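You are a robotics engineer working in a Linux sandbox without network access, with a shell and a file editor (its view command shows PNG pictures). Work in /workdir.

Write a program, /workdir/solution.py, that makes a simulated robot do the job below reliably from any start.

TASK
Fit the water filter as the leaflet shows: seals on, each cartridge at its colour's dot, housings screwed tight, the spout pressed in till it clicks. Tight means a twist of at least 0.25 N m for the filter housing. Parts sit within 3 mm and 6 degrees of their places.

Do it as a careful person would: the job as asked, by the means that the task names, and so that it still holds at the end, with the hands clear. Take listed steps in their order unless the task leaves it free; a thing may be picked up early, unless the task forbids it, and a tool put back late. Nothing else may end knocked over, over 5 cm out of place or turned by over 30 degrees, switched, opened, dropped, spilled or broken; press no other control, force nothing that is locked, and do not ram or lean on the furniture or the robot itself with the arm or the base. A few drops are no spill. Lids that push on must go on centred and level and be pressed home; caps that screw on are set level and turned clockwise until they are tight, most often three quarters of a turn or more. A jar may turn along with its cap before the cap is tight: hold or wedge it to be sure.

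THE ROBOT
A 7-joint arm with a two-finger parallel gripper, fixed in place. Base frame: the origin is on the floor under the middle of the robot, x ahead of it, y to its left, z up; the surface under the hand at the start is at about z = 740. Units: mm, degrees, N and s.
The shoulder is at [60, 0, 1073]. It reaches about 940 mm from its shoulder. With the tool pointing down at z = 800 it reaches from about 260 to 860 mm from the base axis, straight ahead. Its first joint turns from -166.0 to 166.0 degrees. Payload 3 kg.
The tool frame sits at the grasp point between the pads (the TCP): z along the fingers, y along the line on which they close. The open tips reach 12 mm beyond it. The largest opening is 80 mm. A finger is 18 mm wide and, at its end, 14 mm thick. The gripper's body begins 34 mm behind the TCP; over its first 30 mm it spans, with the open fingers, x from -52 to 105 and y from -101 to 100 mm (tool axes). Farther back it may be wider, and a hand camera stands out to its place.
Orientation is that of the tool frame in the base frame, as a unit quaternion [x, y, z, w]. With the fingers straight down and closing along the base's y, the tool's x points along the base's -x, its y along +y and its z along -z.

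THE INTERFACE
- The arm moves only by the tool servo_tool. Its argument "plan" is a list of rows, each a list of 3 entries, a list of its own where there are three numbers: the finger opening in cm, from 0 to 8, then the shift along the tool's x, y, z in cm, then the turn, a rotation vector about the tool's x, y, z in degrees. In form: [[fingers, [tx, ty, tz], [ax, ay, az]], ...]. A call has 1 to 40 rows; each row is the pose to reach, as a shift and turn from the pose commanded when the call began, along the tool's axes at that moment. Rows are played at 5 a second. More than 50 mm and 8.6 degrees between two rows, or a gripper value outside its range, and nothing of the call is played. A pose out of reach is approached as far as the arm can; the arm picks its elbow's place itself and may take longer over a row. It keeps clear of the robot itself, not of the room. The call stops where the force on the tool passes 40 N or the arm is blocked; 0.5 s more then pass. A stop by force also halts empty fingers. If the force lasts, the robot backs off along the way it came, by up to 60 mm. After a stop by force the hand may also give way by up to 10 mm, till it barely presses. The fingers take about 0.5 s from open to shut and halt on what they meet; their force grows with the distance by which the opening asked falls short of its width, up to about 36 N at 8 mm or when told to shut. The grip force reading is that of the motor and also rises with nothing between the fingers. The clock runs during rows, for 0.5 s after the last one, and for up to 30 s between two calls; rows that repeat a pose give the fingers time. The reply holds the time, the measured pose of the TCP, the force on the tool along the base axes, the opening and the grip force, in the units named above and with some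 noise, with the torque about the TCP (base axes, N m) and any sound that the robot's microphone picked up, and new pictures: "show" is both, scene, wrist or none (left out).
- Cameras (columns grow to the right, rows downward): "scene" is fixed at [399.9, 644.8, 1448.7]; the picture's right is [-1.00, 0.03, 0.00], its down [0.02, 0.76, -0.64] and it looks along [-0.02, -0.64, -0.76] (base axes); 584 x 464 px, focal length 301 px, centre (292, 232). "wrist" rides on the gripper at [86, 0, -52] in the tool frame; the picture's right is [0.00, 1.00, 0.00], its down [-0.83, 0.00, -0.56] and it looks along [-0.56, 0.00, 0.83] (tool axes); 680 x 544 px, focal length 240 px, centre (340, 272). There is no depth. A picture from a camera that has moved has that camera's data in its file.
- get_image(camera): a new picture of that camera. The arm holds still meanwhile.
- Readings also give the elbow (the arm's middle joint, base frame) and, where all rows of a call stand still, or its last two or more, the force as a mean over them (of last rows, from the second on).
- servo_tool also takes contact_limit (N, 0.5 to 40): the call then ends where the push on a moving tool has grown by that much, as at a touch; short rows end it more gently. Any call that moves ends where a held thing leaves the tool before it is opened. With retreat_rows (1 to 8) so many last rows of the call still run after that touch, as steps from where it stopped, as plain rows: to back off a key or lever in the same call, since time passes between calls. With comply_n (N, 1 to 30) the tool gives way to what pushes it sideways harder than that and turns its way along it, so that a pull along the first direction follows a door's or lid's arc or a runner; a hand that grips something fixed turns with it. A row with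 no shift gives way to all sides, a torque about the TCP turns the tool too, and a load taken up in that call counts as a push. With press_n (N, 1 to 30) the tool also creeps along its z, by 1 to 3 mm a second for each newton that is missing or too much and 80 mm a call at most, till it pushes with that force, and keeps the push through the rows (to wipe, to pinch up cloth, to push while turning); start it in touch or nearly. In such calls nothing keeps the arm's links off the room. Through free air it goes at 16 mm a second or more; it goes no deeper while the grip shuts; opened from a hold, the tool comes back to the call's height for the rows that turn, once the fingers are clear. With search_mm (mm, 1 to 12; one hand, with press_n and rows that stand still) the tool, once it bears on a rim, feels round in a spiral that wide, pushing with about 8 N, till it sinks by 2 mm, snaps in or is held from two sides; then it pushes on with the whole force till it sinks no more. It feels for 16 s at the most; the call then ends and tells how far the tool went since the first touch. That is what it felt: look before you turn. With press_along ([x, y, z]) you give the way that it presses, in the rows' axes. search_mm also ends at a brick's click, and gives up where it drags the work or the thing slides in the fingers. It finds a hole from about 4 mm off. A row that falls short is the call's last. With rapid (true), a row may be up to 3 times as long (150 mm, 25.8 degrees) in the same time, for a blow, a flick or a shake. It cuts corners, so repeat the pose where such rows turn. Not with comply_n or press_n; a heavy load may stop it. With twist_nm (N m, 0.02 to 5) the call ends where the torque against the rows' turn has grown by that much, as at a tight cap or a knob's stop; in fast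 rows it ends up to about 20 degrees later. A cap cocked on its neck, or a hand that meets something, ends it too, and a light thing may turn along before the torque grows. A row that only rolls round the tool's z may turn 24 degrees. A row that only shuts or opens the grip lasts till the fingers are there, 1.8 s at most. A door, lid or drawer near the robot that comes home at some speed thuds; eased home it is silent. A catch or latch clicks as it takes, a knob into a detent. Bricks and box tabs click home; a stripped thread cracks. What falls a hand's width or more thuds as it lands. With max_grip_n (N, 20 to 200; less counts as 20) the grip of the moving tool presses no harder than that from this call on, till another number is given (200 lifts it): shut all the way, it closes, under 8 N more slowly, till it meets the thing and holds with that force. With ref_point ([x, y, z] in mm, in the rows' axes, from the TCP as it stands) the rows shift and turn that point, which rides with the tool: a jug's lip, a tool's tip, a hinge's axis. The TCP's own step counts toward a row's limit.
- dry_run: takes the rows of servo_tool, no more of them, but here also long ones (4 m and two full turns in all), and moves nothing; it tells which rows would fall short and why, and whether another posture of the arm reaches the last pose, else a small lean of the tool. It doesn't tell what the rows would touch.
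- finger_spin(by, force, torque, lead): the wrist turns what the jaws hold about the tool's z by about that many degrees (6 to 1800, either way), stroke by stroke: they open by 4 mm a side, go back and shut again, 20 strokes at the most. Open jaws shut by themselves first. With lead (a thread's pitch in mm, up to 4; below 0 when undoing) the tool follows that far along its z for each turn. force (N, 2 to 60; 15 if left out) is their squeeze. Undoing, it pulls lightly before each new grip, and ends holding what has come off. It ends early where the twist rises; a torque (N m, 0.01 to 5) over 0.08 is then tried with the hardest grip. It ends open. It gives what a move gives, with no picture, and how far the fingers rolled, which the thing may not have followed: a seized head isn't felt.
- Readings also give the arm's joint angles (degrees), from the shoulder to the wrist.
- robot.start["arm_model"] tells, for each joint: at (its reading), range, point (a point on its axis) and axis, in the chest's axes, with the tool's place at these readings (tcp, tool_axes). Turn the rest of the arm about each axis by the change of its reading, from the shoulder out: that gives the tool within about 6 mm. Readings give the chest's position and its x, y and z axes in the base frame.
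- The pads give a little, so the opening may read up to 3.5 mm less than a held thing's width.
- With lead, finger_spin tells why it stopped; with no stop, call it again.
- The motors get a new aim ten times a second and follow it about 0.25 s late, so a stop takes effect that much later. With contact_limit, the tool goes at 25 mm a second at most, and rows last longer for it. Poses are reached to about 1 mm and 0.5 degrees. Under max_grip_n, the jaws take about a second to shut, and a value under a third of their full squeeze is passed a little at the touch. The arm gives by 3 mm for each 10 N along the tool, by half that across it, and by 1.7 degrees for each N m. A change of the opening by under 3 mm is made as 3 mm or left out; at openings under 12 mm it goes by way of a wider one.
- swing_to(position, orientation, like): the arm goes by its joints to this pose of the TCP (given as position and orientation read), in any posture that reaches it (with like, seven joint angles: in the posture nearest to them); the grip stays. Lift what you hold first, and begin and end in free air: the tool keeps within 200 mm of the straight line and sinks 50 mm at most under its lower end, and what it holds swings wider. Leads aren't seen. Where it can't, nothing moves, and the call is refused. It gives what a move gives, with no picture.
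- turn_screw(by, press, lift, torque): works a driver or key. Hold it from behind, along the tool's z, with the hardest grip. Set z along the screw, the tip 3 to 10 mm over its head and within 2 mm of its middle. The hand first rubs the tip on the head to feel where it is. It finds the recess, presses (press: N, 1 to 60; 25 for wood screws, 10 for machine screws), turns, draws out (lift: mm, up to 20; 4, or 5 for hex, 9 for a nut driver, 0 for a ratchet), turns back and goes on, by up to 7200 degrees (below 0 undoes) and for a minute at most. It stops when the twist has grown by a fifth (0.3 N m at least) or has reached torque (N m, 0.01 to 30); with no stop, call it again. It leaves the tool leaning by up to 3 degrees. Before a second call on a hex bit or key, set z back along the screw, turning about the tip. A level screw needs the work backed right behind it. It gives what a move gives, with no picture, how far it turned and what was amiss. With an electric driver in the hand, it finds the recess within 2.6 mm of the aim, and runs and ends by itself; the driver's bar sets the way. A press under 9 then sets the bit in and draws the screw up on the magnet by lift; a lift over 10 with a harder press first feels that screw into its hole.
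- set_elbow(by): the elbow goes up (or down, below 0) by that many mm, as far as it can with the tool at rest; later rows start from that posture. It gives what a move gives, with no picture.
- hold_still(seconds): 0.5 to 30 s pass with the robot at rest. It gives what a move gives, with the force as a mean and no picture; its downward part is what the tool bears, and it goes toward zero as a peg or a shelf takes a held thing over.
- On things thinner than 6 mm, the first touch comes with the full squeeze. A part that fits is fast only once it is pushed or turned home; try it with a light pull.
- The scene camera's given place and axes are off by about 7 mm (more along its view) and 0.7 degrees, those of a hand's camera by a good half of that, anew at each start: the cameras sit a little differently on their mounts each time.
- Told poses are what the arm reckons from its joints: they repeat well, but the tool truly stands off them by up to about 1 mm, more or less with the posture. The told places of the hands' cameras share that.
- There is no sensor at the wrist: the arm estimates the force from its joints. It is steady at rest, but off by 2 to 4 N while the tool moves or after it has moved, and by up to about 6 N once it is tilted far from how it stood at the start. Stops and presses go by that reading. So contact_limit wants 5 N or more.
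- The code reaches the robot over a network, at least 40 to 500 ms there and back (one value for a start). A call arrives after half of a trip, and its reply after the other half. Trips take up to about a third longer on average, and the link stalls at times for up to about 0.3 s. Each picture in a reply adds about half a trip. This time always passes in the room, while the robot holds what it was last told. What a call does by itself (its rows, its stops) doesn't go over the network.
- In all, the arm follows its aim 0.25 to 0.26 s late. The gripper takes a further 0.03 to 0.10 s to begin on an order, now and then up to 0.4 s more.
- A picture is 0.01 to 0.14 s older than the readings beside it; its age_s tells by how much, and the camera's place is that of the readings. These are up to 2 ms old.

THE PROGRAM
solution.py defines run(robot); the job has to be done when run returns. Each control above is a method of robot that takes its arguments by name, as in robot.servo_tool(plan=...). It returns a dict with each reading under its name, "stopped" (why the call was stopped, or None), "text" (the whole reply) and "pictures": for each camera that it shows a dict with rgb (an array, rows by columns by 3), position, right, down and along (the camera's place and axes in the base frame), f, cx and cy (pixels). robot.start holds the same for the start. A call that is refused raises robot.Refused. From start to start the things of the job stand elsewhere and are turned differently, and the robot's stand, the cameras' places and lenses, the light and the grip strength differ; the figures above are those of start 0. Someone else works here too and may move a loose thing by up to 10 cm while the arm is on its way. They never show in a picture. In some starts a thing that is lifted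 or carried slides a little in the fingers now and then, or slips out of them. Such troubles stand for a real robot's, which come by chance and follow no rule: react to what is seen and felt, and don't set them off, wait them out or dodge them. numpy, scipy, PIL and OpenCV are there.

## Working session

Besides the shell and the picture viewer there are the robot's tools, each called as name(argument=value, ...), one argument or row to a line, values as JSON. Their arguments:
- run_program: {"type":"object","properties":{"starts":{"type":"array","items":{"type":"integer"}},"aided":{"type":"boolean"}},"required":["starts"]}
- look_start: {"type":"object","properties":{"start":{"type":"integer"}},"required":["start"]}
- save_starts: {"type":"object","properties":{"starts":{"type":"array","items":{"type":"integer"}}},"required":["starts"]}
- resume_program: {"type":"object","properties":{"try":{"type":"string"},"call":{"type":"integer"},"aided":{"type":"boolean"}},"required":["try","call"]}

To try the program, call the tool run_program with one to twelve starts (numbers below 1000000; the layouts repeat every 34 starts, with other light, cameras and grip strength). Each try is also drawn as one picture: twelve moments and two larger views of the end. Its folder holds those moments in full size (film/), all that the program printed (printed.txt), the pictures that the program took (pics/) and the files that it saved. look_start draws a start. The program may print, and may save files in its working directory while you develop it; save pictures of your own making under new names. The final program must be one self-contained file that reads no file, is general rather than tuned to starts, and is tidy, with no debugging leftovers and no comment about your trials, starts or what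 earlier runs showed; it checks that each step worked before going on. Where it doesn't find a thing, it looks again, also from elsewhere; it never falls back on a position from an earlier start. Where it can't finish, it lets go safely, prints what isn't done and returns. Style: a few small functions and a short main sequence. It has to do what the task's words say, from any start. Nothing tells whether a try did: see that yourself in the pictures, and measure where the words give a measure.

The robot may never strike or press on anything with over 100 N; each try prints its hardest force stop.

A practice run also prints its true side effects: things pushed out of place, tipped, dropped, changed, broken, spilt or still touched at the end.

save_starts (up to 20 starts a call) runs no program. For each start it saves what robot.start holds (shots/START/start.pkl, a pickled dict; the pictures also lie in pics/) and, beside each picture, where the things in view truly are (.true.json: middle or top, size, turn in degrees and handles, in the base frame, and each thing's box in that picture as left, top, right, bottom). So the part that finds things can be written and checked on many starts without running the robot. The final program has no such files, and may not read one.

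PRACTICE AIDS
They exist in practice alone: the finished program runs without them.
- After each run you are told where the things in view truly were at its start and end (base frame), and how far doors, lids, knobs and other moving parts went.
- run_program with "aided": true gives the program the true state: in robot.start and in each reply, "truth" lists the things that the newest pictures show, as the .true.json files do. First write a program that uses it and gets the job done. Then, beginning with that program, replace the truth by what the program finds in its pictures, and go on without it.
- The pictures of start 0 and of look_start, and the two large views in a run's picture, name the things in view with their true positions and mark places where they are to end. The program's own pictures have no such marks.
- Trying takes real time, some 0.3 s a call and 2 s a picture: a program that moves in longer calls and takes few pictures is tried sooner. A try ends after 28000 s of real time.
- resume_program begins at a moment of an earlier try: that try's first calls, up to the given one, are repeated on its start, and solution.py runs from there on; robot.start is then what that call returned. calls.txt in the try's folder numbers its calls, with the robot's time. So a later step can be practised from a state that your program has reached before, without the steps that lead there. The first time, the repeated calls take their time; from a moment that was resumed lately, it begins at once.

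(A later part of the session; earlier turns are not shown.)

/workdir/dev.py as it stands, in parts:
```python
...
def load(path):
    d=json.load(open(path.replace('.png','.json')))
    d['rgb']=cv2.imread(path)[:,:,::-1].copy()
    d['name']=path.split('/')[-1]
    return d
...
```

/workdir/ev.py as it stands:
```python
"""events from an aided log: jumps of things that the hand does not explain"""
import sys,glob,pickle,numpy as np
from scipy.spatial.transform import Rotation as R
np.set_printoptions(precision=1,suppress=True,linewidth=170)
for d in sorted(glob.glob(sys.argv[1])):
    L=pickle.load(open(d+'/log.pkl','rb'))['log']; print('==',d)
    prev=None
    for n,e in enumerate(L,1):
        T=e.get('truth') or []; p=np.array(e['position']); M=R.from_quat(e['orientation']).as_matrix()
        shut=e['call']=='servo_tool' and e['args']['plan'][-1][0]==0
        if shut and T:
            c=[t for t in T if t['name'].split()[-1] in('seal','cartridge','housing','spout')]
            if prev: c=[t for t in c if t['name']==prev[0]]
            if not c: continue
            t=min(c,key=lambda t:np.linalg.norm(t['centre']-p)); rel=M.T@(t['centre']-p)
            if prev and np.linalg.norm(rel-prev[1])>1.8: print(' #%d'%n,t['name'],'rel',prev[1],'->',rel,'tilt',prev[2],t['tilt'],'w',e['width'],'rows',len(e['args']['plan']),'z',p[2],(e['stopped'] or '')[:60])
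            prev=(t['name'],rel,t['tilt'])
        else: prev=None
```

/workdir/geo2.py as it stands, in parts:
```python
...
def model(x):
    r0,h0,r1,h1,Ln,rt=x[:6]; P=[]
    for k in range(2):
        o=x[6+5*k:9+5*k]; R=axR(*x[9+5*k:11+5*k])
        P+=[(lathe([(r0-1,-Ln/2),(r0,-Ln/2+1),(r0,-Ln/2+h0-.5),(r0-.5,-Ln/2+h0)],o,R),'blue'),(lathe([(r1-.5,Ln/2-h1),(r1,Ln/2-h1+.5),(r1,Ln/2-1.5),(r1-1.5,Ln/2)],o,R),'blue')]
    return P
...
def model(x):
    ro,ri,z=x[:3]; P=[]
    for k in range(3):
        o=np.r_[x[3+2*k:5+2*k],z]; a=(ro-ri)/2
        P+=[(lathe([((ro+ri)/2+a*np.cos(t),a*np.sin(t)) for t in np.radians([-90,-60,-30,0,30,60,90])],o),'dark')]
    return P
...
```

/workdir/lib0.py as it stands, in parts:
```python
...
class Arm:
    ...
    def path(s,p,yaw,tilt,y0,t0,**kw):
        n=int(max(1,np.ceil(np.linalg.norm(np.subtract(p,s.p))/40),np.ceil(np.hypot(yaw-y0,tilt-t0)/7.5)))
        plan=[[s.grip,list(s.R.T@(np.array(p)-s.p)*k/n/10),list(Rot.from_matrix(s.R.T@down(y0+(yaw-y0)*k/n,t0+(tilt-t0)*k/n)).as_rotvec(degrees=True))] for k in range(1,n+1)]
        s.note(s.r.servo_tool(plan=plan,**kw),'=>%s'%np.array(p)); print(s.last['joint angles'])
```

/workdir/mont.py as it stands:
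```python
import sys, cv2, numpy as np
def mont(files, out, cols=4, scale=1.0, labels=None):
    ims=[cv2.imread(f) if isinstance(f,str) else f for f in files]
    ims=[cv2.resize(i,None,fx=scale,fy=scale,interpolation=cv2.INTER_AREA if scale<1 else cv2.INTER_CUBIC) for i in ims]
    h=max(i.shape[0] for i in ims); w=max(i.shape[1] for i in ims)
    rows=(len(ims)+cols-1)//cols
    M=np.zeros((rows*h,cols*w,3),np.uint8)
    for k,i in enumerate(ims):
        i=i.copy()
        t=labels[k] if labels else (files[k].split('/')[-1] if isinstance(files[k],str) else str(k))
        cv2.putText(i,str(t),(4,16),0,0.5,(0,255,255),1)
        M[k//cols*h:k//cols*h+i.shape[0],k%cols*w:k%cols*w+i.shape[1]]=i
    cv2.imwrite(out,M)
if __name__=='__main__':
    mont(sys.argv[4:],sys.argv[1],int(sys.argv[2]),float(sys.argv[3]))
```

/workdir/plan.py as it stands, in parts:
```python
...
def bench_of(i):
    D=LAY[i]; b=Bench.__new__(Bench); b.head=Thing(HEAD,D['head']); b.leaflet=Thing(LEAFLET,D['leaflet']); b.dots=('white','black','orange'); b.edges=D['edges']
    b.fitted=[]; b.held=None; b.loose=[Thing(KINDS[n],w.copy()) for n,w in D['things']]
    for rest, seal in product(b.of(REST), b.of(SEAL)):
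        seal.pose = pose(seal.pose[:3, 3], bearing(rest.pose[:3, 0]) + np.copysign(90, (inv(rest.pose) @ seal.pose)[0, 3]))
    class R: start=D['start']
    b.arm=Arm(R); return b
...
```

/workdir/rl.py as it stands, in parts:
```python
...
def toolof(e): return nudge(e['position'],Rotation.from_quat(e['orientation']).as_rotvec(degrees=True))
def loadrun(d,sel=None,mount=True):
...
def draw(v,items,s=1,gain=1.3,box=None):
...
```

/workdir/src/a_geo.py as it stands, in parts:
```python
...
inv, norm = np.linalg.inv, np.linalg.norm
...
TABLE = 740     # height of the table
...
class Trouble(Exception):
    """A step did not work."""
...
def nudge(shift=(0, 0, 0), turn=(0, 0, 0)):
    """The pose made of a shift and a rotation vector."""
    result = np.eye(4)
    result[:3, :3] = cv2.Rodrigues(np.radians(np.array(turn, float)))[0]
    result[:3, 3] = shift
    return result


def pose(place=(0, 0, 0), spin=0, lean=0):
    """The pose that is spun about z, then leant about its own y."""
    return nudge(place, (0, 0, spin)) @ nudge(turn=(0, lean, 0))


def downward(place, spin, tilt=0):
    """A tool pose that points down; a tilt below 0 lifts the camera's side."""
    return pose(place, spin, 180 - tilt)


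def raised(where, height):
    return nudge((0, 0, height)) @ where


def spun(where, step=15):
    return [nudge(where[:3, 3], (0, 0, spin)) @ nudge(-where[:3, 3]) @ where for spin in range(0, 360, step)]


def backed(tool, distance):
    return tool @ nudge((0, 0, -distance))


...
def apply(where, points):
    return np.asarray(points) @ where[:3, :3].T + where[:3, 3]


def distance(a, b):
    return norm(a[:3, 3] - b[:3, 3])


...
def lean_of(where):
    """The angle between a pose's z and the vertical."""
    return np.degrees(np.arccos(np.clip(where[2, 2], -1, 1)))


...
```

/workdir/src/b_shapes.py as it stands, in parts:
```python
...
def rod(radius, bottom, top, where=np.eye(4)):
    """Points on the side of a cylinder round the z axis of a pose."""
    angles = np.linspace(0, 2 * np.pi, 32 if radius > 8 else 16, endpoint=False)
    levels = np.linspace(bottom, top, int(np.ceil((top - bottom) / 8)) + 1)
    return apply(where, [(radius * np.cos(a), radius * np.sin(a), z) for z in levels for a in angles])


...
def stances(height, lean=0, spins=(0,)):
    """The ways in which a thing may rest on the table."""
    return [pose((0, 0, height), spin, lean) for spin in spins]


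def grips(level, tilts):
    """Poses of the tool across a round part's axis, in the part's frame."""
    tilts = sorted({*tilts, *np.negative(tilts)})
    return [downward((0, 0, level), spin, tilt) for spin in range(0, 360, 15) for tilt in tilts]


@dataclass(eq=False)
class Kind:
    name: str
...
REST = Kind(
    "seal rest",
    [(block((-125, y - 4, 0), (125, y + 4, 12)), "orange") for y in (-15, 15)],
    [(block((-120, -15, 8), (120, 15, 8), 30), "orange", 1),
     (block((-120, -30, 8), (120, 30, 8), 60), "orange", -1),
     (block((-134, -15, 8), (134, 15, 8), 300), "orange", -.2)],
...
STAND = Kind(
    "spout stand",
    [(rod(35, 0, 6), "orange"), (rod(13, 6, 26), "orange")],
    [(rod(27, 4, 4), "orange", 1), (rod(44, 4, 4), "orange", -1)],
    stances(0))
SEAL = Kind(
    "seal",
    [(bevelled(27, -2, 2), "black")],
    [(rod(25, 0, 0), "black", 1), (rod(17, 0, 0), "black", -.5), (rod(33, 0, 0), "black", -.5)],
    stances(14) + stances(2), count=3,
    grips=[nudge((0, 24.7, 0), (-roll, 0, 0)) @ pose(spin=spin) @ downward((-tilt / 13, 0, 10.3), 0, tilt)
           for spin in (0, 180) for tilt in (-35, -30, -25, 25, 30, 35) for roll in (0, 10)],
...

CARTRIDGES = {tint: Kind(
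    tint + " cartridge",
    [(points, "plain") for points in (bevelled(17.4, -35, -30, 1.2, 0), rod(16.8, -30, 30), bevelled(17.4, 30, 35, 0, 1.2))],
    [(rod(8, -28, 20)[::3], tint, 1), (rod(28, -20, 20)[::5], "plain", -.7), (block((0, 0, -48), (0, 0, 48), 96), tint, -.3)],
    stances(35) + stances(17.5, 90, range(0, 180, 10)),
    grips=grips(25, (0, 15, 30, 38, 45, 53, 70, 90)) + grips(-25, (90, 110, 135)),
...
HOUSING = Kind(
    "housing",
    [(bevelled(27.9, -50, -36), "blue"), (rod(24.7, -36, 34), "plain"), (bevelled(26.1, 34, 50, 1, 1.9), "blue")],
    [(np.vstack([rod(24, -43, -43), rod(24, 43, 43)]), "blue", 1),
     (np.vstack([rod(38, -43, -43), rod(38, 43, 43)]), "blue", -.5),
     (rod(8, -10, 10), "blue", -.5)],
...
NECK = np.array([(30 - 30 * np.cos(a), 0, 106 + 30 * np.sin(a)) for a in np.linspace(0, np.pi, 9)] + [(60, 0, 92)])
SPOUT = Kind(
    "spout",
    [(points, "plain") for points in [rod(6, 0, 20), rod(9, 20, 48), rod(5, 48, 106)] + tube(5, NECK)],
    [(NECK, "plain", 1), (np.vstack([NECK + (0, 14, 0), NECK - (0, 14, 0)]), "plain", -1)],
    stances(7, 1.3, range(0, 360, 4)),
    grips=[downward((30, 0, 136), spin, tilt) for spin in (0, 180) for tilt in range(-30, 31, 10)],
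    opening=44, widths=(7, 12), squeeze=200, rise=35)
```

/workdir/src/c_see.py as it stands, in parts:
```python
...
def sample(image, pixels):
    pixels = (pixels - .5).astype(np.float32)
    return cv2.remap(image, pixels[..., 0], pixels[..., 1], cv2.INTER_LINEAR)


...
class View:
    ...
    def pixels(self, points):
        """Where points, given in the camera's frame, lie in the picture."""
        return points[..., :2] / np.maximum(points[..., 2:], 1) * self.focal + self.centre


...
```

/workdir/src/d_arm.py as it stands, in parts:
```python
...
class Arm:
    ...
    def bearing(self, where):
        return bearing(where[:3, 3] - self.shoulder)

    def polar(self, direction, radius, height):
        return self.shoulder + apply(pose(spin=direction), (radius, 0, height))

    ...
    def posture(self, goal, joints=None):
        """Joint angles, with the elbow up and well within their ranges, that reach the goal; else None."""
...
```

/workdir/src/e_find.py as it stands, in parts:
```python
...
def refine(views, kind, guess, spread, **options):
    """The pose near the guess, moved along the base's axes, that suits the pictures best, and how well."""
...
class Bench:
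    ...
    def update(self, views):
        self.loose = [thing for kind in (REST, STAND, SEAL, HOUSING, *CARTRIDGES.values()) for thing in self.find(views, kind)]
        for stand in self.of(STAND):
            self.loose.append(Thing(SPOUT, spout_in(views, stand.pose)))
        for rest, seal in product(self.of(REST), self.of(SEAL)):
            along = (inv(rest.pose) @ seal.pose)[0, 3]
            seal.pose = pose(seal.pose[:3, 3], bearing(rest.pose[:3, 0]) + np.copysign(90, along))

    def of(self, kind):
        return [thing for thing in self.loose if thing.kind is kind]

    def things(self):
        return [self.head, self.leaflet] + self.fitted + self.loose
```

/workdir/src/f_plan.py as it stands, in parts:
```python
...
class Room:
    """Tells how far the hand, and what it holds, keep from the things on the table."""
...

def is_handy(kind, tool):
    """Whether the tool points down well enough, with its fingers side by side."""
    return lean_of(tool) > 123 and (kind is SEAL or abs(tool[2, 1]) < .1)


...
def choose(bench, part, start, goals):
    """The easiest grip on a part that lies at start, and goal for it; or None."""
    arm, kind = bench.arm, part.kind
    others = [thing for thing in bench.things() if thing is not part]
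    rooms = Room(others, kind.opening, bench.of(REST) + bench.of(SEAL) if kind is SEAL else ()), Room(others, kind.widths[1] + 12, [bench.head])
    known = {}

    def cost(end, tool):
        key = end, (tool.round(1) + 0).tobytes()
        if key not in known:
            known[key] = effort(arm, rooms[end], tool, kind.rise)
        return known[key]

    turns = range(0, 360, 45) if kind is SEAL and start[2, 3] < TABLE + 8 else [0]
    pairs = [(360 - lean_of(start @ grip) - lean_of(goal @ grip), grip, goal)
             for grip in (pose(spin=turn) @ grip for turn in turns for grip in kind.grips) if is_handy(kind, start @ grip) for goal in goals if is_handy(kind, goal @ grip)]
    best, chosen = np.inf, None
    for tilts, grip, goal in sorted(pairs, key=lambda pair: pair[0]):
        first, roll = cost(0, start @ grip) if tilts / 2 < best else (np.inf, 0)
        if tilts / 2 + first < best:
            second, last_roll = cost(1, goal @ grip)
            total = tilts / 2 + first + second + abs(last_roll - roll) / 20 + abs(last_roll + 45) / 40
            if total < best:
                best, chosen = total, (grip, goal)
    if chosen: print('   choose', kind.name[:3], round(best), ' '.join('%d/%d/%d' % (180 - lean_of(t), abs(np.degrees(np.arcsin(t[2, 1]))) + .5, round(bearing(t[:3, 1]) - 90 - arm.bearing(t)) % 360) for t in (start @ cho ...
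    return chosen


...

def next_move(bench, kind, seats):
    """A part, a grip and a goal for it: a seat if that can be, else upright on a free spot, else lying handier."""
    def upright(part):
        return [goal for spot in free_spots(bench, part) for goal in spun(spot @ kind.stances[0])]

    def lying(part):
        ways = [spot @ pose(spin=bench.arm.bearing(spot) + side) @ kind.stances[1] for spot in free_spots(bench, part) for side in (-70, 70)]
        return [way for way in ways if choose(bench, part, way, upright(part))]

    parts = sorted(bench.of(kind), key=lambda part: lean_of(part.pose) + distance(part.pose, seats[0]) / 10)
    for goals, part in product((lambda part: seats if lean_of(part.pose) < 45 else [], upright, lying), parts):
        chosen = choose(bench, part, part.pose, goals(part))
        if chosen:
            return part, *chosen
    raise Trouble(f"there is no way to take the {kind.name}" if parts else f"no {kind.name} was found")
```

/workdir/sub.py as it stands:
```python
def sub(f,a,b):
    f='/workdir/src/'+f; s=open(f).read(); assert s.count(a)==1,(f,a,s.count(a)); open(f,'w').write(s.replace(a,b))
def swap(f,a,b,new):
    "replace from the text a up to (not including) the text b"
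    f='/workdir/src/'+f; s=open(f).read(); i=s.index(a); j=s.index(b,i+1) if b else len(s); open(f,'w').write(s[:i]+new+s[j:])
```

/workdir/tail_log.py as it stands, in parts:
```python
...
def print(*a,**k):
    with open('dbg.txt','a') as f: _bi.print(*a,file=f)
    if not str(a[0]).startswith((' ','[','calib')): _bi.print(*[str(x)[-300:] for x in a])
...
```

```bash
cd /workdir; J=/tmp/bash_jobs.1000/ab92360d3dea; cat $J/stdout | cut -c1-250; cat $J/stderr | tail -5; cat $J/rc 2>/dev/null; ps aux | grep plan.py | head -5
```

```text
9 0.67 [-105.   91.] [ 36. 188.] [-0.  1.] | 12 0.56 [-88. 127.] [160. 188.]  | 19 0.65 [-40. 116.] [ 30. 185.]  | 28 0.74 [-96. 112.] [ 48. 188.]  | 0 |79 24/0/164 24/0/95 |68 24/0/173 24/0/72 |82 24/0/167 24/0/80 2s
1 |34 24/0/167 25/0/88 |31 26/10/169 26/10/81 |83 26/10/161 26/10/73 2s
2 |55 25/0/156 24/0/149 |53 24/0/158 24/0/137 |48 24/0/163 24/0/143 2s
3 |52 24/0/153 25/0/145 |52 24/0/159 25/0/136 !!there is no way  !!there is no way  !!there is no way  !!there is no way  !!there is no way  77s
4 !!there is no way  !!there is no way  !!there is no way  !!there is no way  !!there is no way  !!there is no way  !!there is no way  293s
5 |30 24/0/170 24/0/122 |31 24/0/176 24/0/86 |30 24/0/168 24/0/94 3s
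6 |61 24/0/148 24/0/21 |58 25/0/146 24/0/70 !!there is no way  !!there is no way  !!there is no way  !!there is no way  !!there is no way  74s
7 |30 24/0/157 24/0/63 |30 24/0/159 24/0/72 |33 26/10/165 26/10/66 2s
8 |58 24/0/152 25/0/94 |79 24/0/157 25/0/71 |81 24/0/160 25/0/80 2s
9 !!there is no way  !!there is no way  !!there is no way  !!there is no way  !!there is no way  !!there is no way  !!there is no way  296s
10 |80 24/0/170 24/0/123 |65 24/0/176 24/0/72 !!there is no way  !!there is no way  !!there is no way  !!there is no way  !!there is no way  65s
11 |58 25/0/163 24/0/149 |54 24/0/165 24/0/137 !!there is no way  !!there is no way  !!there is no way  !!there is no way  !!there is no way  70s
12 |30 25/0/160 24/0/94 |31 26/10/162 26/10/72 |69 26/10/154 26/10/78 2s
13 |46 26/10/130 26/10/145 |55 25/0/309 25/0/320 !!there is no way  !!there is no way  !!there is no way  !!there is no way  !!there is no way  74s
14 |42 26/10/154 26/10/71 |60 24/0/159 24/0/78 |47 25/0/152 24/0/84 3s
15 |27 24/0/345 25/0/340 |26 24/0/348 25/0/344 |29 26/10/339 26/10/327 2s
16 |27 24/0/345 24/0/341 !!there is no way  !!there is no way  !!there is no way  !!there is no way  !!there is no way  !!there is no way  169s
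17 |35 24/0/170 25/0/158 !!there is no way  !!there is no way  !!there is no way  !!there is no way  !!there is no way  !!there is no way  170s
18 |55 24/0/170 24/0/119 |56 24/0/173 24/0/81 !!there is no way  !!there is no way  !!there is no way  !!there is no way  !!there is no way  72s
19 |45 25/0/156 24/0/47 |57 24/0/164 24/0/43 |51 25/0/162 24/0/79 2s
20 |59 24/0/153 25/0/65 |75 24/0/159 25/0/72 |59 25/0/151 25/0/79 2s
21 |59 24/0/159 25/0/94 |61 24/0/161 25/0/72 |65 24/0/168 25/0/80 2s
22 |28 24/0/152 24/0/123 |32 26/10/158 26/10/72 |29 25/0/150 24/0/79 3s
23 |28 24/0/152 24/0/149 |28 24/0/154 24/0/137 |30 24/0/159 24/0/71 3s
24 |58 24/0/163 24/0/94 !!there is no way  !!there is no way  !!there is no way  !!there is no way  !!there is no way  !!there is no way  179s
25 |73 26/10/147 26/10/130 |38 24/0/154 25/0/148 !!there is no way  !!there is no way  !!there is no way  !!there is no way  !!there is no way  80s
26 |28 24/0/146 24/0/142 |40 26/10/151 26/10/162 !!there is no way  !!there is no way  !!there is no way  !!there is no way  !!there is no way  74s
27 |43 24/0/143 24/0/148 |41 26/10/145 26/10/63 |59 24/0/150 24/0/70 3s
28 |59 24/0/166 24/0/137 |53 24/0/172 24/0/43 |60 25/0/164 24/0/78 2s
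29 |56 26/10/159 26/10/79 |37 24/0/167 25/0/72 |38 24/0/164 25/0/79 2s
30 |77 25/0/178 24/0/60 |78 24/0/180 24/0/98 !!there is no way  !!there is no way  !!there is no way  !!there is no way  !!there is no way  71s
31 |71 24/0/150 24/0/149 |71 24/0/152 24/0/137 |77 24/0/157 24/0/143 2s
32 |32 24/0/164 24/0/95 |34 24/0/166 24/0/72 |58 26/10/158 26/10/63 2s
33 |57 24/0/168 24/0/82 |72 24/0/177 24/0/91 |72 24/0/174 24/0/100 2s
0
agent     4871  0.0  0.0   4320  2680 ?        S    23:45   0:00 grep plan.py
```

```bash
cd /workdir && cat > t37.py <<'EOF'
from plan import *
for i in (4,3,6,9,10,11,16,17,18,24,30):
    b=bench_of(i); out='%d'%i
    for part in b.of(SEAL):
        res=[]
        for tilt in (-25,-20,-15,0):
          best=None
          for spin in (0,180):
            g=nudge((0,24.7,0))@pose(spin=spin)@downward((-tilt/13,0,10.3),0,tilt); t=part.pose@g
            if b.arm.posture(t) is None: continue
            cl=[]
            for th in b.things():
                if th.kind in (SEAL,REST): continue
                r=Room([th],20); cl.append((min(map(r,(t,backed(t,25),backed(t,50),backed(t,75),raised(t,24)))),th.kind.name[:3]))
            if best is None or min(cl)>best: best=min(cl)
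          res.append('%.0f%s'%best if best else 'R')
        out+=' | '+' '.join(res)
    print(out)
EOF
export OMP_NUM_THREADS=1; timeout 500 python t37.py
```

```text
4 | R 23bla 23bla 15lea | R R 29fil 2fil | R R R 12fil
3 | 0bla 0bla 0bla 0bla | 10fil 16fil 22fil 7lea | 10fil 16fil 26fil 6lea
6 | 9fil 14fil 25fil 4lea | 9fil 28lea 25fil 7lea | 31fil 29fil 21fil 19lea
9 | 0bla 0bla 0bla R | 0fil 4fil 7fil 18lea | 0fil 1fil 20fil 20fil
10 | 3bla 3bla 3bla 3bla | 5fil 9fil 26fil 12lea | 9fil 24lea 28fil 6fil
11 | 0bla 0bla 0bla R | 9fil 14fil 20fil 9lea | 10fil 16fil 21fil 6lea
16 | 0bla 0bla 0bla 0bla | 24bla 24bla 21fil 22fil | 27fil 28fil 22fil 19fil
17 | 0bla 0bla 0bla 0bla | 0bla 0bla 5bla 5fil | 16fil 21fil 19lea 6fil
18 | 0bla 17lea 22lea 7fil | 13fil 19lea 24lea 3fil | 16lea 21lea 26lea 5fil
24 | 9fil 9bla 9bla 11bla | 2fil 6fil 21fil 25lea | 1fil 34fil 27fil 21lea
30 | 0bla 0bla 2bla R | 5fil 9fil 13fil 21lea | 4fil 9fil 13fil 24lea
```

```bash
cd /workdir && cat > t38.py <<'EOF'
from rl import *
rows=[]
for d in sorted(glob.glob('runs/020*')+glob.glob('runs/018*')+glob.glob('runs/01[679]*')):
    if not os.path.exists(d+'/log.pkl'): continue
    L=pickle.load(open(d+'/log.pkl','rb'))['log']; cur=None
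    for n,e in enumerate(L):
        if e['call']!='servo_tool' or not e.get('truth'): continue
        T=toolof(e); ts=[t for t in e['truth'] if t['name']=='black seal']
        if not ts: continue
        t=min(ts,key=lambda t:norm(t['centre']-T[:3,3])); r=apply(inv(T),t['centre']); o=e['args']['plan'][-1][0]
        if o==0 and 3<e['width']<7 and norm(r)<32:
            ph=(t['yaw']-bearing(T[:3,1]))%180
            if cur is None: cur=dict(ph0=ph)
            cur.update(ph=ph,w=e['width'],tilt=abs(np.degrees(np.arcsin(T[2,0]))),r=r,z=T[2,3])
        elif cur and o>0 and T[2,3]>cur['z']+8:
            rows.append((d[5:8],round(cur['ph0']),round(cur['ph']),cur['w'],round(cur['tilt']),norm(r-cur['r'])<7)); cur=None
up=[r for r in rows if r[4]<12]
print('stuck',[r[:5] for r in rows if r[5]])
import collections
c=collections.Counter(((r[2]+45)%90-45) for r in up if r[0]!='020'); print('nominal',sorted(c.items()))
print('020',sorted((r[2]%90,r[3],'S' if r[5] else '') for r in up if r[0]=='020'))
EOF
timeout 500 python t38.py | sed "s/np.float64//g; s/, '')/)/g; s/, /,/g"
```

```text
stuck [('017',180,0,5.4,0),('017',180,0,5.4,0),('018',0,0,5.4,0),('018',0,0,5.4,0),('018',180,180,5.4,0),('019',180,180,5.0,1),('019',1,1,5.5,1),('020',45,45,5.0,0),('020',1,0,5.1,0),('020',90,90,5.1,0),('020',179,179,5.1,0),('020',180,0,5.2,0),('020',0,180,5.4,0),('020',45,45,5.0,0),('020',180,180,5.0,0)]
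nominal [(-37,1),(-35,1),(-34,1),(-33,1),(-25,1),(-21,1),(-20,2),(-7,1),(-6,1),(-5,2),(-4,6),(-3,5),(-2,9),(-1,8),(0,9),(1,9),(2,11),(3,6),(4,3),(5,3),(6,1),(8,2),(9,1),(10,3),(11,4),(12,1),(13,1),(14,2),(15,2),(16,5),(18,2),(20,4),(21,1),(22,2),(25,1),(28,1),(29,3),(30,2),(31,1),(34,1),(35,1),(36,2),(37,2),(38,2),(39,1),(43,2)]
020 [(0,5.0),(0,5.0,'S'),(0,5.1,'S'),(0,5.1,'S'),(0,5.2,'S'),(0,5.4,'S'),(1,5.5),(2,5.3),(2,5.5),(3,5.4),(4,5.4),(5,5.4),(6,5.5),(7,5.4),(8,5.4),(8,5.4),(9,5.3),(9,5.4),(9,5.5),(11,5.4),(11,5.4),(13,5.5),(14,5.4),(14,5.4),(17,5.4),(17,5.4),(19,5.4),(21,5.4),(22,5.0),(22,5.2),(24,5.3),(25,5.4),(28,5.4),(32,5.4),(33,5.4),(36,5.4),(39,5.4),(40,5.4),(42,5.4),(45,5.0,'S'),(45,5.0,'S'),(47,5.4),(51,5.4),(52,5.4),(54,5.4),(56,5.4),(58,5.4),(66,5.4),(71,5.4),(71,5.4),(77,5.4),(86,5.4),(88,5.3),(88,5.4),(89,5.1,'S'),(89,5.4)]
```

```bash
cd /workdir && python - <<'EOF'
from sub import *
swap('b_shapes.py','    grips=[nudge((0, 24.7, 0)','CARTRIDGES =','''    grips=[wall_grip(side, spin, 0, 10.5) for side in range(11, 360, 45) for spin in (0, 180)]
    + [wall_grip(-8 * sense * np.cos(np.radians(spin)), spin, sense * tilt, level)
       for spin in (0, 180) for sense in (-1, 1) for tilt, level in ((10, 9.5), (15, 9), (25, 10.3))],
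    opening=20, widths=(3, 8), squeeze=20, rise=48)

''')
sub('b_shapes.py','''@dataclass(eq=False)
class Kind''','''def wall_grip(side, spin, tilt, level):
    """A pose of the tool astride a seal's wall. Turned off the seal's y axis, the inner finger doesn't wedge in it."""
    return pose(spin=side) @ pose((0, 24.5, 0), spin) @ downward((-tilt / 10, 0, level), 0, tilt)


@dataclass(eq=False)
class Kind''')
sub('b_shapes.py','grips=[downward((30, 0, 136), spin, tilt) for spin in (0, 180) for tilt in range(-30, 31, 10)],',
 'grips=[pose((3, 0, 115), 0, -tilt) @ downward((0, 0, 0), spin) for spin in (0, 180) for tilt in (0, 10, 20)],')
sub('b_shapes.py','[(rod(35, 0, 6), "orange"), (rod(13, 6, 26), "orange")]','[(rod(35, 3, 6), "orange"), (rod(13, 6, 28), "orange")]')
sub('f_plan.py','''    turns = range(0, 360, 45) if kind is SEAL and start[2, 3] < TABLE + 8 else [0]
''','')
sub('f_plan.py','''             for grip in (pose(spin=turn) @ grip for turn in turns for grip in kind.grips) if is_handy(kind, start @ grip) for goal in goals if is_handy(kind, goal @ grip)]''',
'''             for grip in kind.grips if is_handy(start @ grip) for goal in goals if is_handy(goal @ grip)]''')
sub('f_plan.py','def is_handy(kind, tool):','def is_handy(tool):')
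sub('f_plan.py','lean_of(tool) > 123 and (kind is SEAL or abs(tool[2, 1]) < .1)','lean_of(tool) > 123 and abs(tool[2, 1]) < .1')
swap('f_plan.py','def next_move',None,'''def standing(bench, part):
    """Poses in which a part would stand upright, in its stand or on a free spot."""
    spots = [stand.pose for stand in bench.of(STAND)] if part.kind is SPOUT else free_spots(bench, part)
    return [goal for spot in spots for goal in spun(spot @ part.kind.stances[0])]


def lying(bench, part):
    """Poses on free spots in which a part would lie so that it can be stood up."""
    ways = [spot @ pose(spin=bench.arm.bearing(spot) + side) @ part.kind.stances[1]
            for spot in free_spots(bench, part) for side in (-70, 70)]
    return [way for way in ways if choose(bench, part, way, standing(bench, part))]


def next_move(bench, kind, seats):
    """A part, a grip and a goal: a seat if that can be, else a handier place for the part or for one in its way."""
    parts = sorted(bench.of(kind), key=lambda part: lean_of(part.pose) + distance(part.pose, seats[0]) / 10)
    movable = [part for part in bench.loose if part.kind in (HOUSING, *CARTRIDGES.values())]
    in_way = sorted((other for other in movable if other.kind is not kind and any(distance(other.pose, part.pose) < 170 for part in parts)),
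                    key=lambda other: distance(other.pose, parts[0].pose))
    moves = [(part, lambda *_: seats) for part in parts if lean_of(part.pose) < 45]
    moves += [(part, goals) for goals in (standing, lying) for part in parts if part in movable]
    for part, goals in moves + [(other, standing) for other in in_way]:
        chosen = choose(bench, part, part.pose, goals(bench, part))
        if chosen:
            return part, *chosen
    raise Trouble(f"there is no way to take the {kind.name}" if parts else f"no {kind.name} was found")


''')
EOF
cat > t39.py <<'EOF'
from rl import *
for g in SEAL.grips[16:]:
    c=apply(g,[(x,y,12) for x in (-9,9) for y in (-24,24)]); print(c[np.argsort(c[:,2])].round(1).tolist())
EOF
export OMP_NUM_THREADS=1 OPENBLAS_NUM_THREADS=1; python t39.py | sed -n '1p;4p;7p;11p'; timeout 550 python plan.py 03 | sed 's/sea //g; s#/0/#/#g'
```

```text
[[7.6, 1.6, -3.9], [1.0, 49.1, -3.9], [-9.9, -0.9, -0.8], [-16.6, 46.6, -0.8]]
[[-1.0, 49.1, -3.9], [-7.6, 1.6, -3.9], [16.6, 46.6, -0.8], [9.9, -0.9, -0.8]]
[[-1.0, 49.1, -3.9], [-7.6, 1.6, -3.9], [16.6, 46.6, -0.8], [9.9, -0.9, -0.8]]
[[6.9, 1.5, -4.9], [0.3, 49.0, -4.9], [-10.3, -0.9, -0.3], [-16.9, 46.6, -0.3]]
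0 |0 0/40 0/47 |2 0/319 0/321 |2 0/133 0/134 |spo 7 1/89 0/356 3s
1 |1 0/358 0/356 |1 0/4 0/4 |18 10/333 10/339 |spo 7 1/118 0/6 3s
2 |13 10/164 10/157 |11 0/352 0/1 |3 0/310 0/320 |spo 6 1/66 0/346 3s
3 |7 0/116 0/114 |2 0/122 0/120 |2 0/128 0/128 |spo 7 1/76 0/347 2s
4 |9 0/337 0/345 |1 0/31 0/42 |2 0/349 0/346 |spo 25 8/104 10/27 3s
5 |1 0/5 0/2 |7 0/53 0/51 |0 0/41 0/43 |spo 6 1/106 0/10 2s
6 |12 10/140 10/144 |3 0/165 0/155 |2 0/334 0/343 |spo 7 1/102 0/356 3s
7 |0 0/29 0/29 |2 0/308 0/309 |6 0/356 0/358 |spo 5 1/66 0/356 2s
8 |3 0/295 0/299 |3 0/165 0/155 |3 0/171 0/163 |spo 7 1/101 0/356 2s
9 |3 0/156 0/145 |3 0/158 0/148 |74 10/328 10/336 |spo 7 1/91 0/347 3s
10 |19 0/133 0/122 |3 0/140 0/129 |10 0/323 0/329 |spo 7 1/93 0/356 3s
11 |31 0/123 0/114 |2 0/128 0/120 |6 0/312 0/320 |spo 7 1/77 0/346 2s
12 |2 0/351 0/2 |1 0/357 0/354 |5 0/120 0/121 |spo 6 1/74 0/356 2s
13 |3 0/144 0/145 |3 0/145 0/148 |35 14/137 14/140 |spo 7 1/81 0/347 3s
14 |13 10/146 10/150 |3 0/170 0/161 |2 0/117 0/112 |spo 6 1/94 0/1 3s
15 |3 0/172 0/166 |3 0/179 0/175 |1 0/350 0/353 |spo 6 1/107 0/16 2s
16 |2 0/126 0/128 |4 0/176 0/180 |2 0/75 0/70 |spo 6 1/95 0/6 2s
17 |10 0/359 0/8 |22 0/47 0/42 |bla 0 0/37 0/38 |6 0/308 0/307 |spo 6 1/93 0/1 4s
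18 |18 14/336 14/306 |9 0/316 0/319 |11 10/1 10/5 |spo 6 1/97 0/6 3s
19 |0 0/28 0/28 |2 0/133 0/129 |2 0/127 0/121 |spo 6 1/70 0/356 3s
20 |11 0/300 0/299 |3 0/170 0/171 |2 0/339 0/343 |spo 7 1/96 0/357 3s
21 |3 0/302 0/299 |11 0/172 0/170 |11 10/356 10/355 |spo 7 1/91 0/356 3s
22 |0 0/28 0/29 |8 0/34 0/36 |8 0/341 0/348 |spo 7 1/92 0/357 2s
23 |18 14/160 14/157 |3 0/302 0/300 |1 0/350 0/349 |spo 7 1/80 0/347 3s
24 |2 0/132 0/134 |3 0/141 0/145 |0 0/39 0/47 |spo 6 1/82 0/356 2s
25 |2 0/117 0/110 |2 0/122 0/116 |bla 19 15/155 15/138 |31 14/155 15/151 |spo 6 1/53 0/342 7s
26 |7 0/294 0/290 |18 14/143 14/125 |bla 52 37/172 37/74 |29 24/152 24/105 |spo 7 1/76 0/342 11s
27 |13 0/108 0/98 |8 0/113 0/104 |5 0/161 0/153 |spo 7 1/83 0/346 2s
28 |1 0/1 0/2 |1 0/7 0/9 |14 10/172 10/179 |spo 8 1/114 0/356 3s
29 |2 0/124 0/122 |11 10/355 10/2 |3 0/307 0/314 |spo 6 1/86 0/356 2s
30 |14 10/186 10/176 |16 10/172 10/163 |23 0/138 0/132 !!there is no way  !!there is no way  !!there is no way  !!there is no way  !!there is no way  !!there is no way  !!there is no way  4s
31 |53 14/158 14/157 |3 0/166 0/166 |3 0/168 0/169 |spo 7 1/84 0/346 3s
32 |1 0/355 0/3 |1 0/1 0/10 |5 0/303 0/302 |spo 7 1/92 0/356 2s
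33 |0 0/40 0/47 |4 0/188 0/190 |3 0/140 0/142 |spo 5 1/92 0/16 2s
```

```bash
cd /workdir && cat > t40.py <<'EOF'
from plan import *
rs=[]
for i in range(34):
    b=bench_of(i); p=b.of(SPOUT)[0]; rs.append((round(norm((p.pose[:3,3]-b.arm.shoulder)[:2])),i,round((bearing(p.pose[:3,0])-b.arm.bearing(p.pose)+180)%360-180)))
print(sorted(rs)[-8:])
b=bench_of(30); a=b.arm; print(a.model['range'].tolist())
for z in (764,800,862,897,937,960):
    print(z,[max(r for r in range(600,950,5) if a.posture(downward(a.polar(0,r,z),160,-t)) is not None) for t in (0,5,10,20)])
p=b.of(SPOUT)[0]
for g in SPOUT.grips:
    t=p.pose@g; print([None if a.posture(x) is None else a.posture(x)[3].round() for x in (t,raised(t,35),backed(t,75))], round(Room([x for x in b.things() if x is not p],44)(t)))
EOF
timeout 500 python t40.py
```

```text
[(712, 24, -99), (714, 0, -91), (723, 11, -103), (727, 31, -97), (744, 17, -87), (748, 5, -74), (798, 4, -77), (837, 30, -74)]
[[-164.0, 164.0], [-99.0, 99.0], [-164.0, 164.0], [6.0, 174.0], [-164.0, 164.0], [-33.0, 179.0], [-209.0, 119.0]]
764 [795, 810, 825, 850]
800 [800, 815, 830, 855]
862 [800, 820, 835, 860]
897 [800, 820, 835, 865]
937 [800, 815, 830, 860]
960 [795, 815, 830, 860]
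[None, None, None] 50
[None, None, None] 50
[None, None, None] 50
[None, None, None] 50
[None, None, None] 50
[None, None, None] 50
```

```bash
cd /workdir && timeout 300 python ev.py 'runs/01[679]*' | grep -v "stopped in row" | cut -c1-135 | sed 's/filter //; s/cartridge/cart/' | head -50
```

```text
== runs/016_start0
== runs/016_start4
== runs/017_start0
== runs/017_start1
== runs/017_start2
== runs/017_start3
== runs/017_start5
 #64 black seal rel [ -0.2 -25.2   5.4] -> [ -0.7 -24.7   7.4] tilt 0 4 w 5.4 rows 7 z 846.5 
== runs/017_start6
== runs/017_start7
 #158 orange cart rel [  6.6  21.2 157.7] -> [  7.7  21.5 160.1] tilt 0 0 w 0.0 rows 2 z 935.0 
== runs/017_start8
== runs/019_start0
== runs/019_start10
 #202 housing rel [-16.9  48.4  98.3] -> [-17.3  61.6  97.9] tilt 91 91 w 0.0 rows 2 z 856.7 
 #290 housing rel [-40.5   0.1   0.9] -> [-40.5  -0.1   4.2] tilt 91 87 w 51.6 rows 3 z 856.4 
 #296 housing rel [-39.7  -0.1   4.7] -> [-40.3  -0.5   0.4] tilt 85 91 w 51.6 rows 13 z 768.3 
 #393 spout rel [ 0.4 -0.4 65.2] -> [ 1.7 -1.1 61.8] tilt 0 1 w 7.8 rows 10 z 902.8 
 #394 spout rel [ 1.7 -1.1 61.8] -> [ 1.1  0.  60.4] tilt 1 0 w 7.8 rows 10 z 901.4 
== runs/019_start11
== runs/019_start5
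 #385 spout rel [ 0.4 -0.4 65.6] -> [-0.1  2.6 63.9] tilt 0 3 w 8.2 rows 10 z 923.9 
 #392 spout rel [ 0.   1.6 63.7] -> [ 1.7  4.  61.8] tilt 3 4 w 8.2 rows 10 z 921.8 
 #399 spout rel [ 1.4  4.8 60.9] -> [ 2.6  6.  59.6] tilt 5 6 w 8.2 rows 10 z 920.6 
 #404 spout rel [ 2.4  3.5 59.6] -> [ 4.1 -1.  59.1] tilt 4 1 w 8.0 rows 20 z 918.2 
 #410 spout rel [ 3.7 -0.7 59.5] -> [-0.   1.2 59.2] tilt 1 4 w 8.0 rows 10 z 896.2 
 #417 spout rel [-0.4  2.8 59.9] -> [-4.1  4.2 59.5] tilt 4 8 w 8.0 rows 10 z 894.4 
 #418 spout rel [-4.1  4.2 59.5] -> [-2.7  2.2 59.7] tilt 8 6 w 7.8 rows 1 z 912.6 
== runs/019_start6
== runs/019_start9
 #262 housing rel [42.8  0.   0.4] -> [42.8 -1.  16. ] tilt 91 98 w 55.5 rows 3 z 858.7 
 #263 housing rel [42.8 -1.  16. ] -> [41.3 -0.5 24. ] tilt 98 108 w 54.5 rows 11 z 857.5 
 #400 spout rel [ 0.6 -0.7 64.3] -> [ 0.9 -1.  60.2] tilt 1 0 w 8.0 rows 10 z 901.2 
```

```bash
cd /workdir && cat > t41.py <<'EOF'
from rl import *
L,V=loadrun('runs/019_start5',lambda k,n,N:k>=N-9)
ims=[]
for v in V:
    ts=[t for t in v.truth if t['name']=='spout']
    if not ts: continue
    t=ts[0]; p=apply(inv(v.camera),t['centre']); c=v.pixels(p).astype(int)
    if 70<c[0]<610 and 70<c[1]<420: print(v.n,norm(p).round(),end='; '); ims.append(draw(v,[],3,box=(c[0]-65,c[1]-65,c[0]+65,c[1]+65)))
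print(t)
cv2.imwrite('v/a.png',np.hstack(ims[:4]))
EOF
python t41.py
```

```text
541 564.0; 544 272.0; 551 189.0; 559 427.0; 561 420.0; 563 532.0; 565 537.0; {'name': 'spout', 'centre': [808.0, -184.0, 748.0], 'size': [18.0, 74.0, 141.0], 'yaw': -167.0, 'tilt': 93, 'foot_top_z': [735.0, 760.0]}
```

View /workdir/v/a.png

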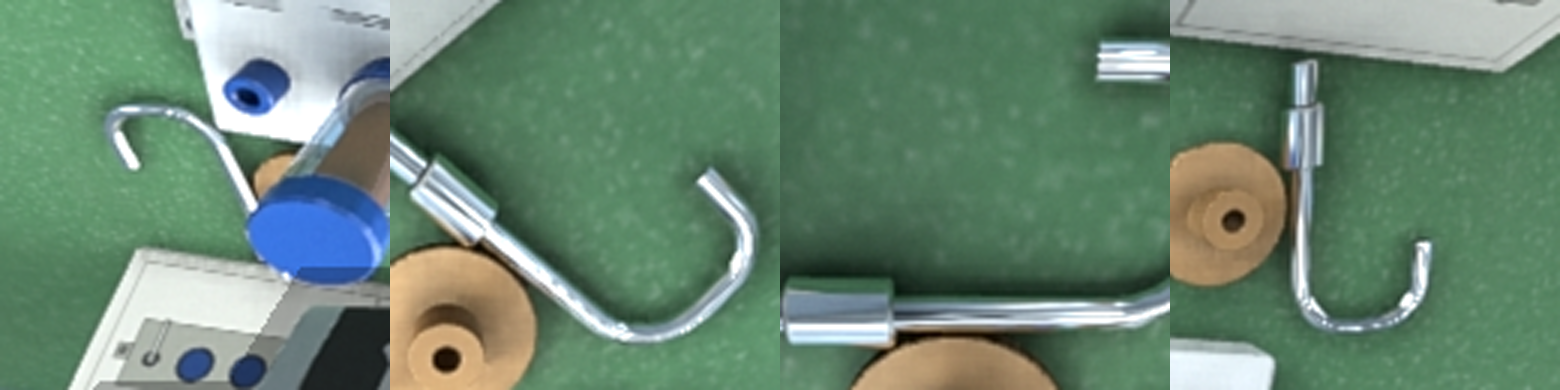

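```bash
cd /workdir && cat > t42.py <<'EOF'
from rl import *
L,V=loadrun('runs/019_start5',lambda k,n,N:n in(544,551))
ims=[]
for v in V:
  for face in (90,-90):
    w=pose((808,-184,748),-167,93)@pose(spin=face)@nudge((-28,0,-71))
    r,s=refine([v],SPOUT,w,(20,20,0,0,0,20),reaches=(12,8,5,3,2,1.5)); print(v.n,face,s,r[:3,3])
    if s>.4:
        X,Z=np.meshgrid(np.arange(-20,80,.2),np.arange(150,-10,-.2)); P=apply(r,np.stack([X,0*X,Z],-1))
        im=np.clip(sample(v.rgb,v.pixels(apply(inv(v.camera),P)))[:,:,::-1]*1.2,0,255).astype(np.uint8).copy()
        for x in range(-10,80,10): cv2.line(im,((x+20)*5,0),((x+20)*5,800),(0,200,200),1)
        for z in range(0,150,10): cv2.line(im,(0,(150-z)*5),(500,(150-z)*5),(0,200,200),1); cv2.putText(im,str(z),(0,(150-z)*5),0,.45,(255,255,255))
        cv2.polylines(im,[np.array([((x+20)*5,(150-z)*5) for x,_,z in NECK],np.int32)],False,(0,0,255),1)
        ims.append(im)
cv2.imwrite('v/a.png',np.hstack(ims))
EOF
python t42.py
```

```text
544 90 0.49324324324324326 [ 866.45 -136.51  751.72]
544 -90 0.2948717948717949 [ 880.44 -196.05  751.72]
551 90 0.35096153846153844 [ 866.6  -137.08  751.72]
551 -90 0.21929824561403508 [ 881.05 -188.7   751.72]
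```

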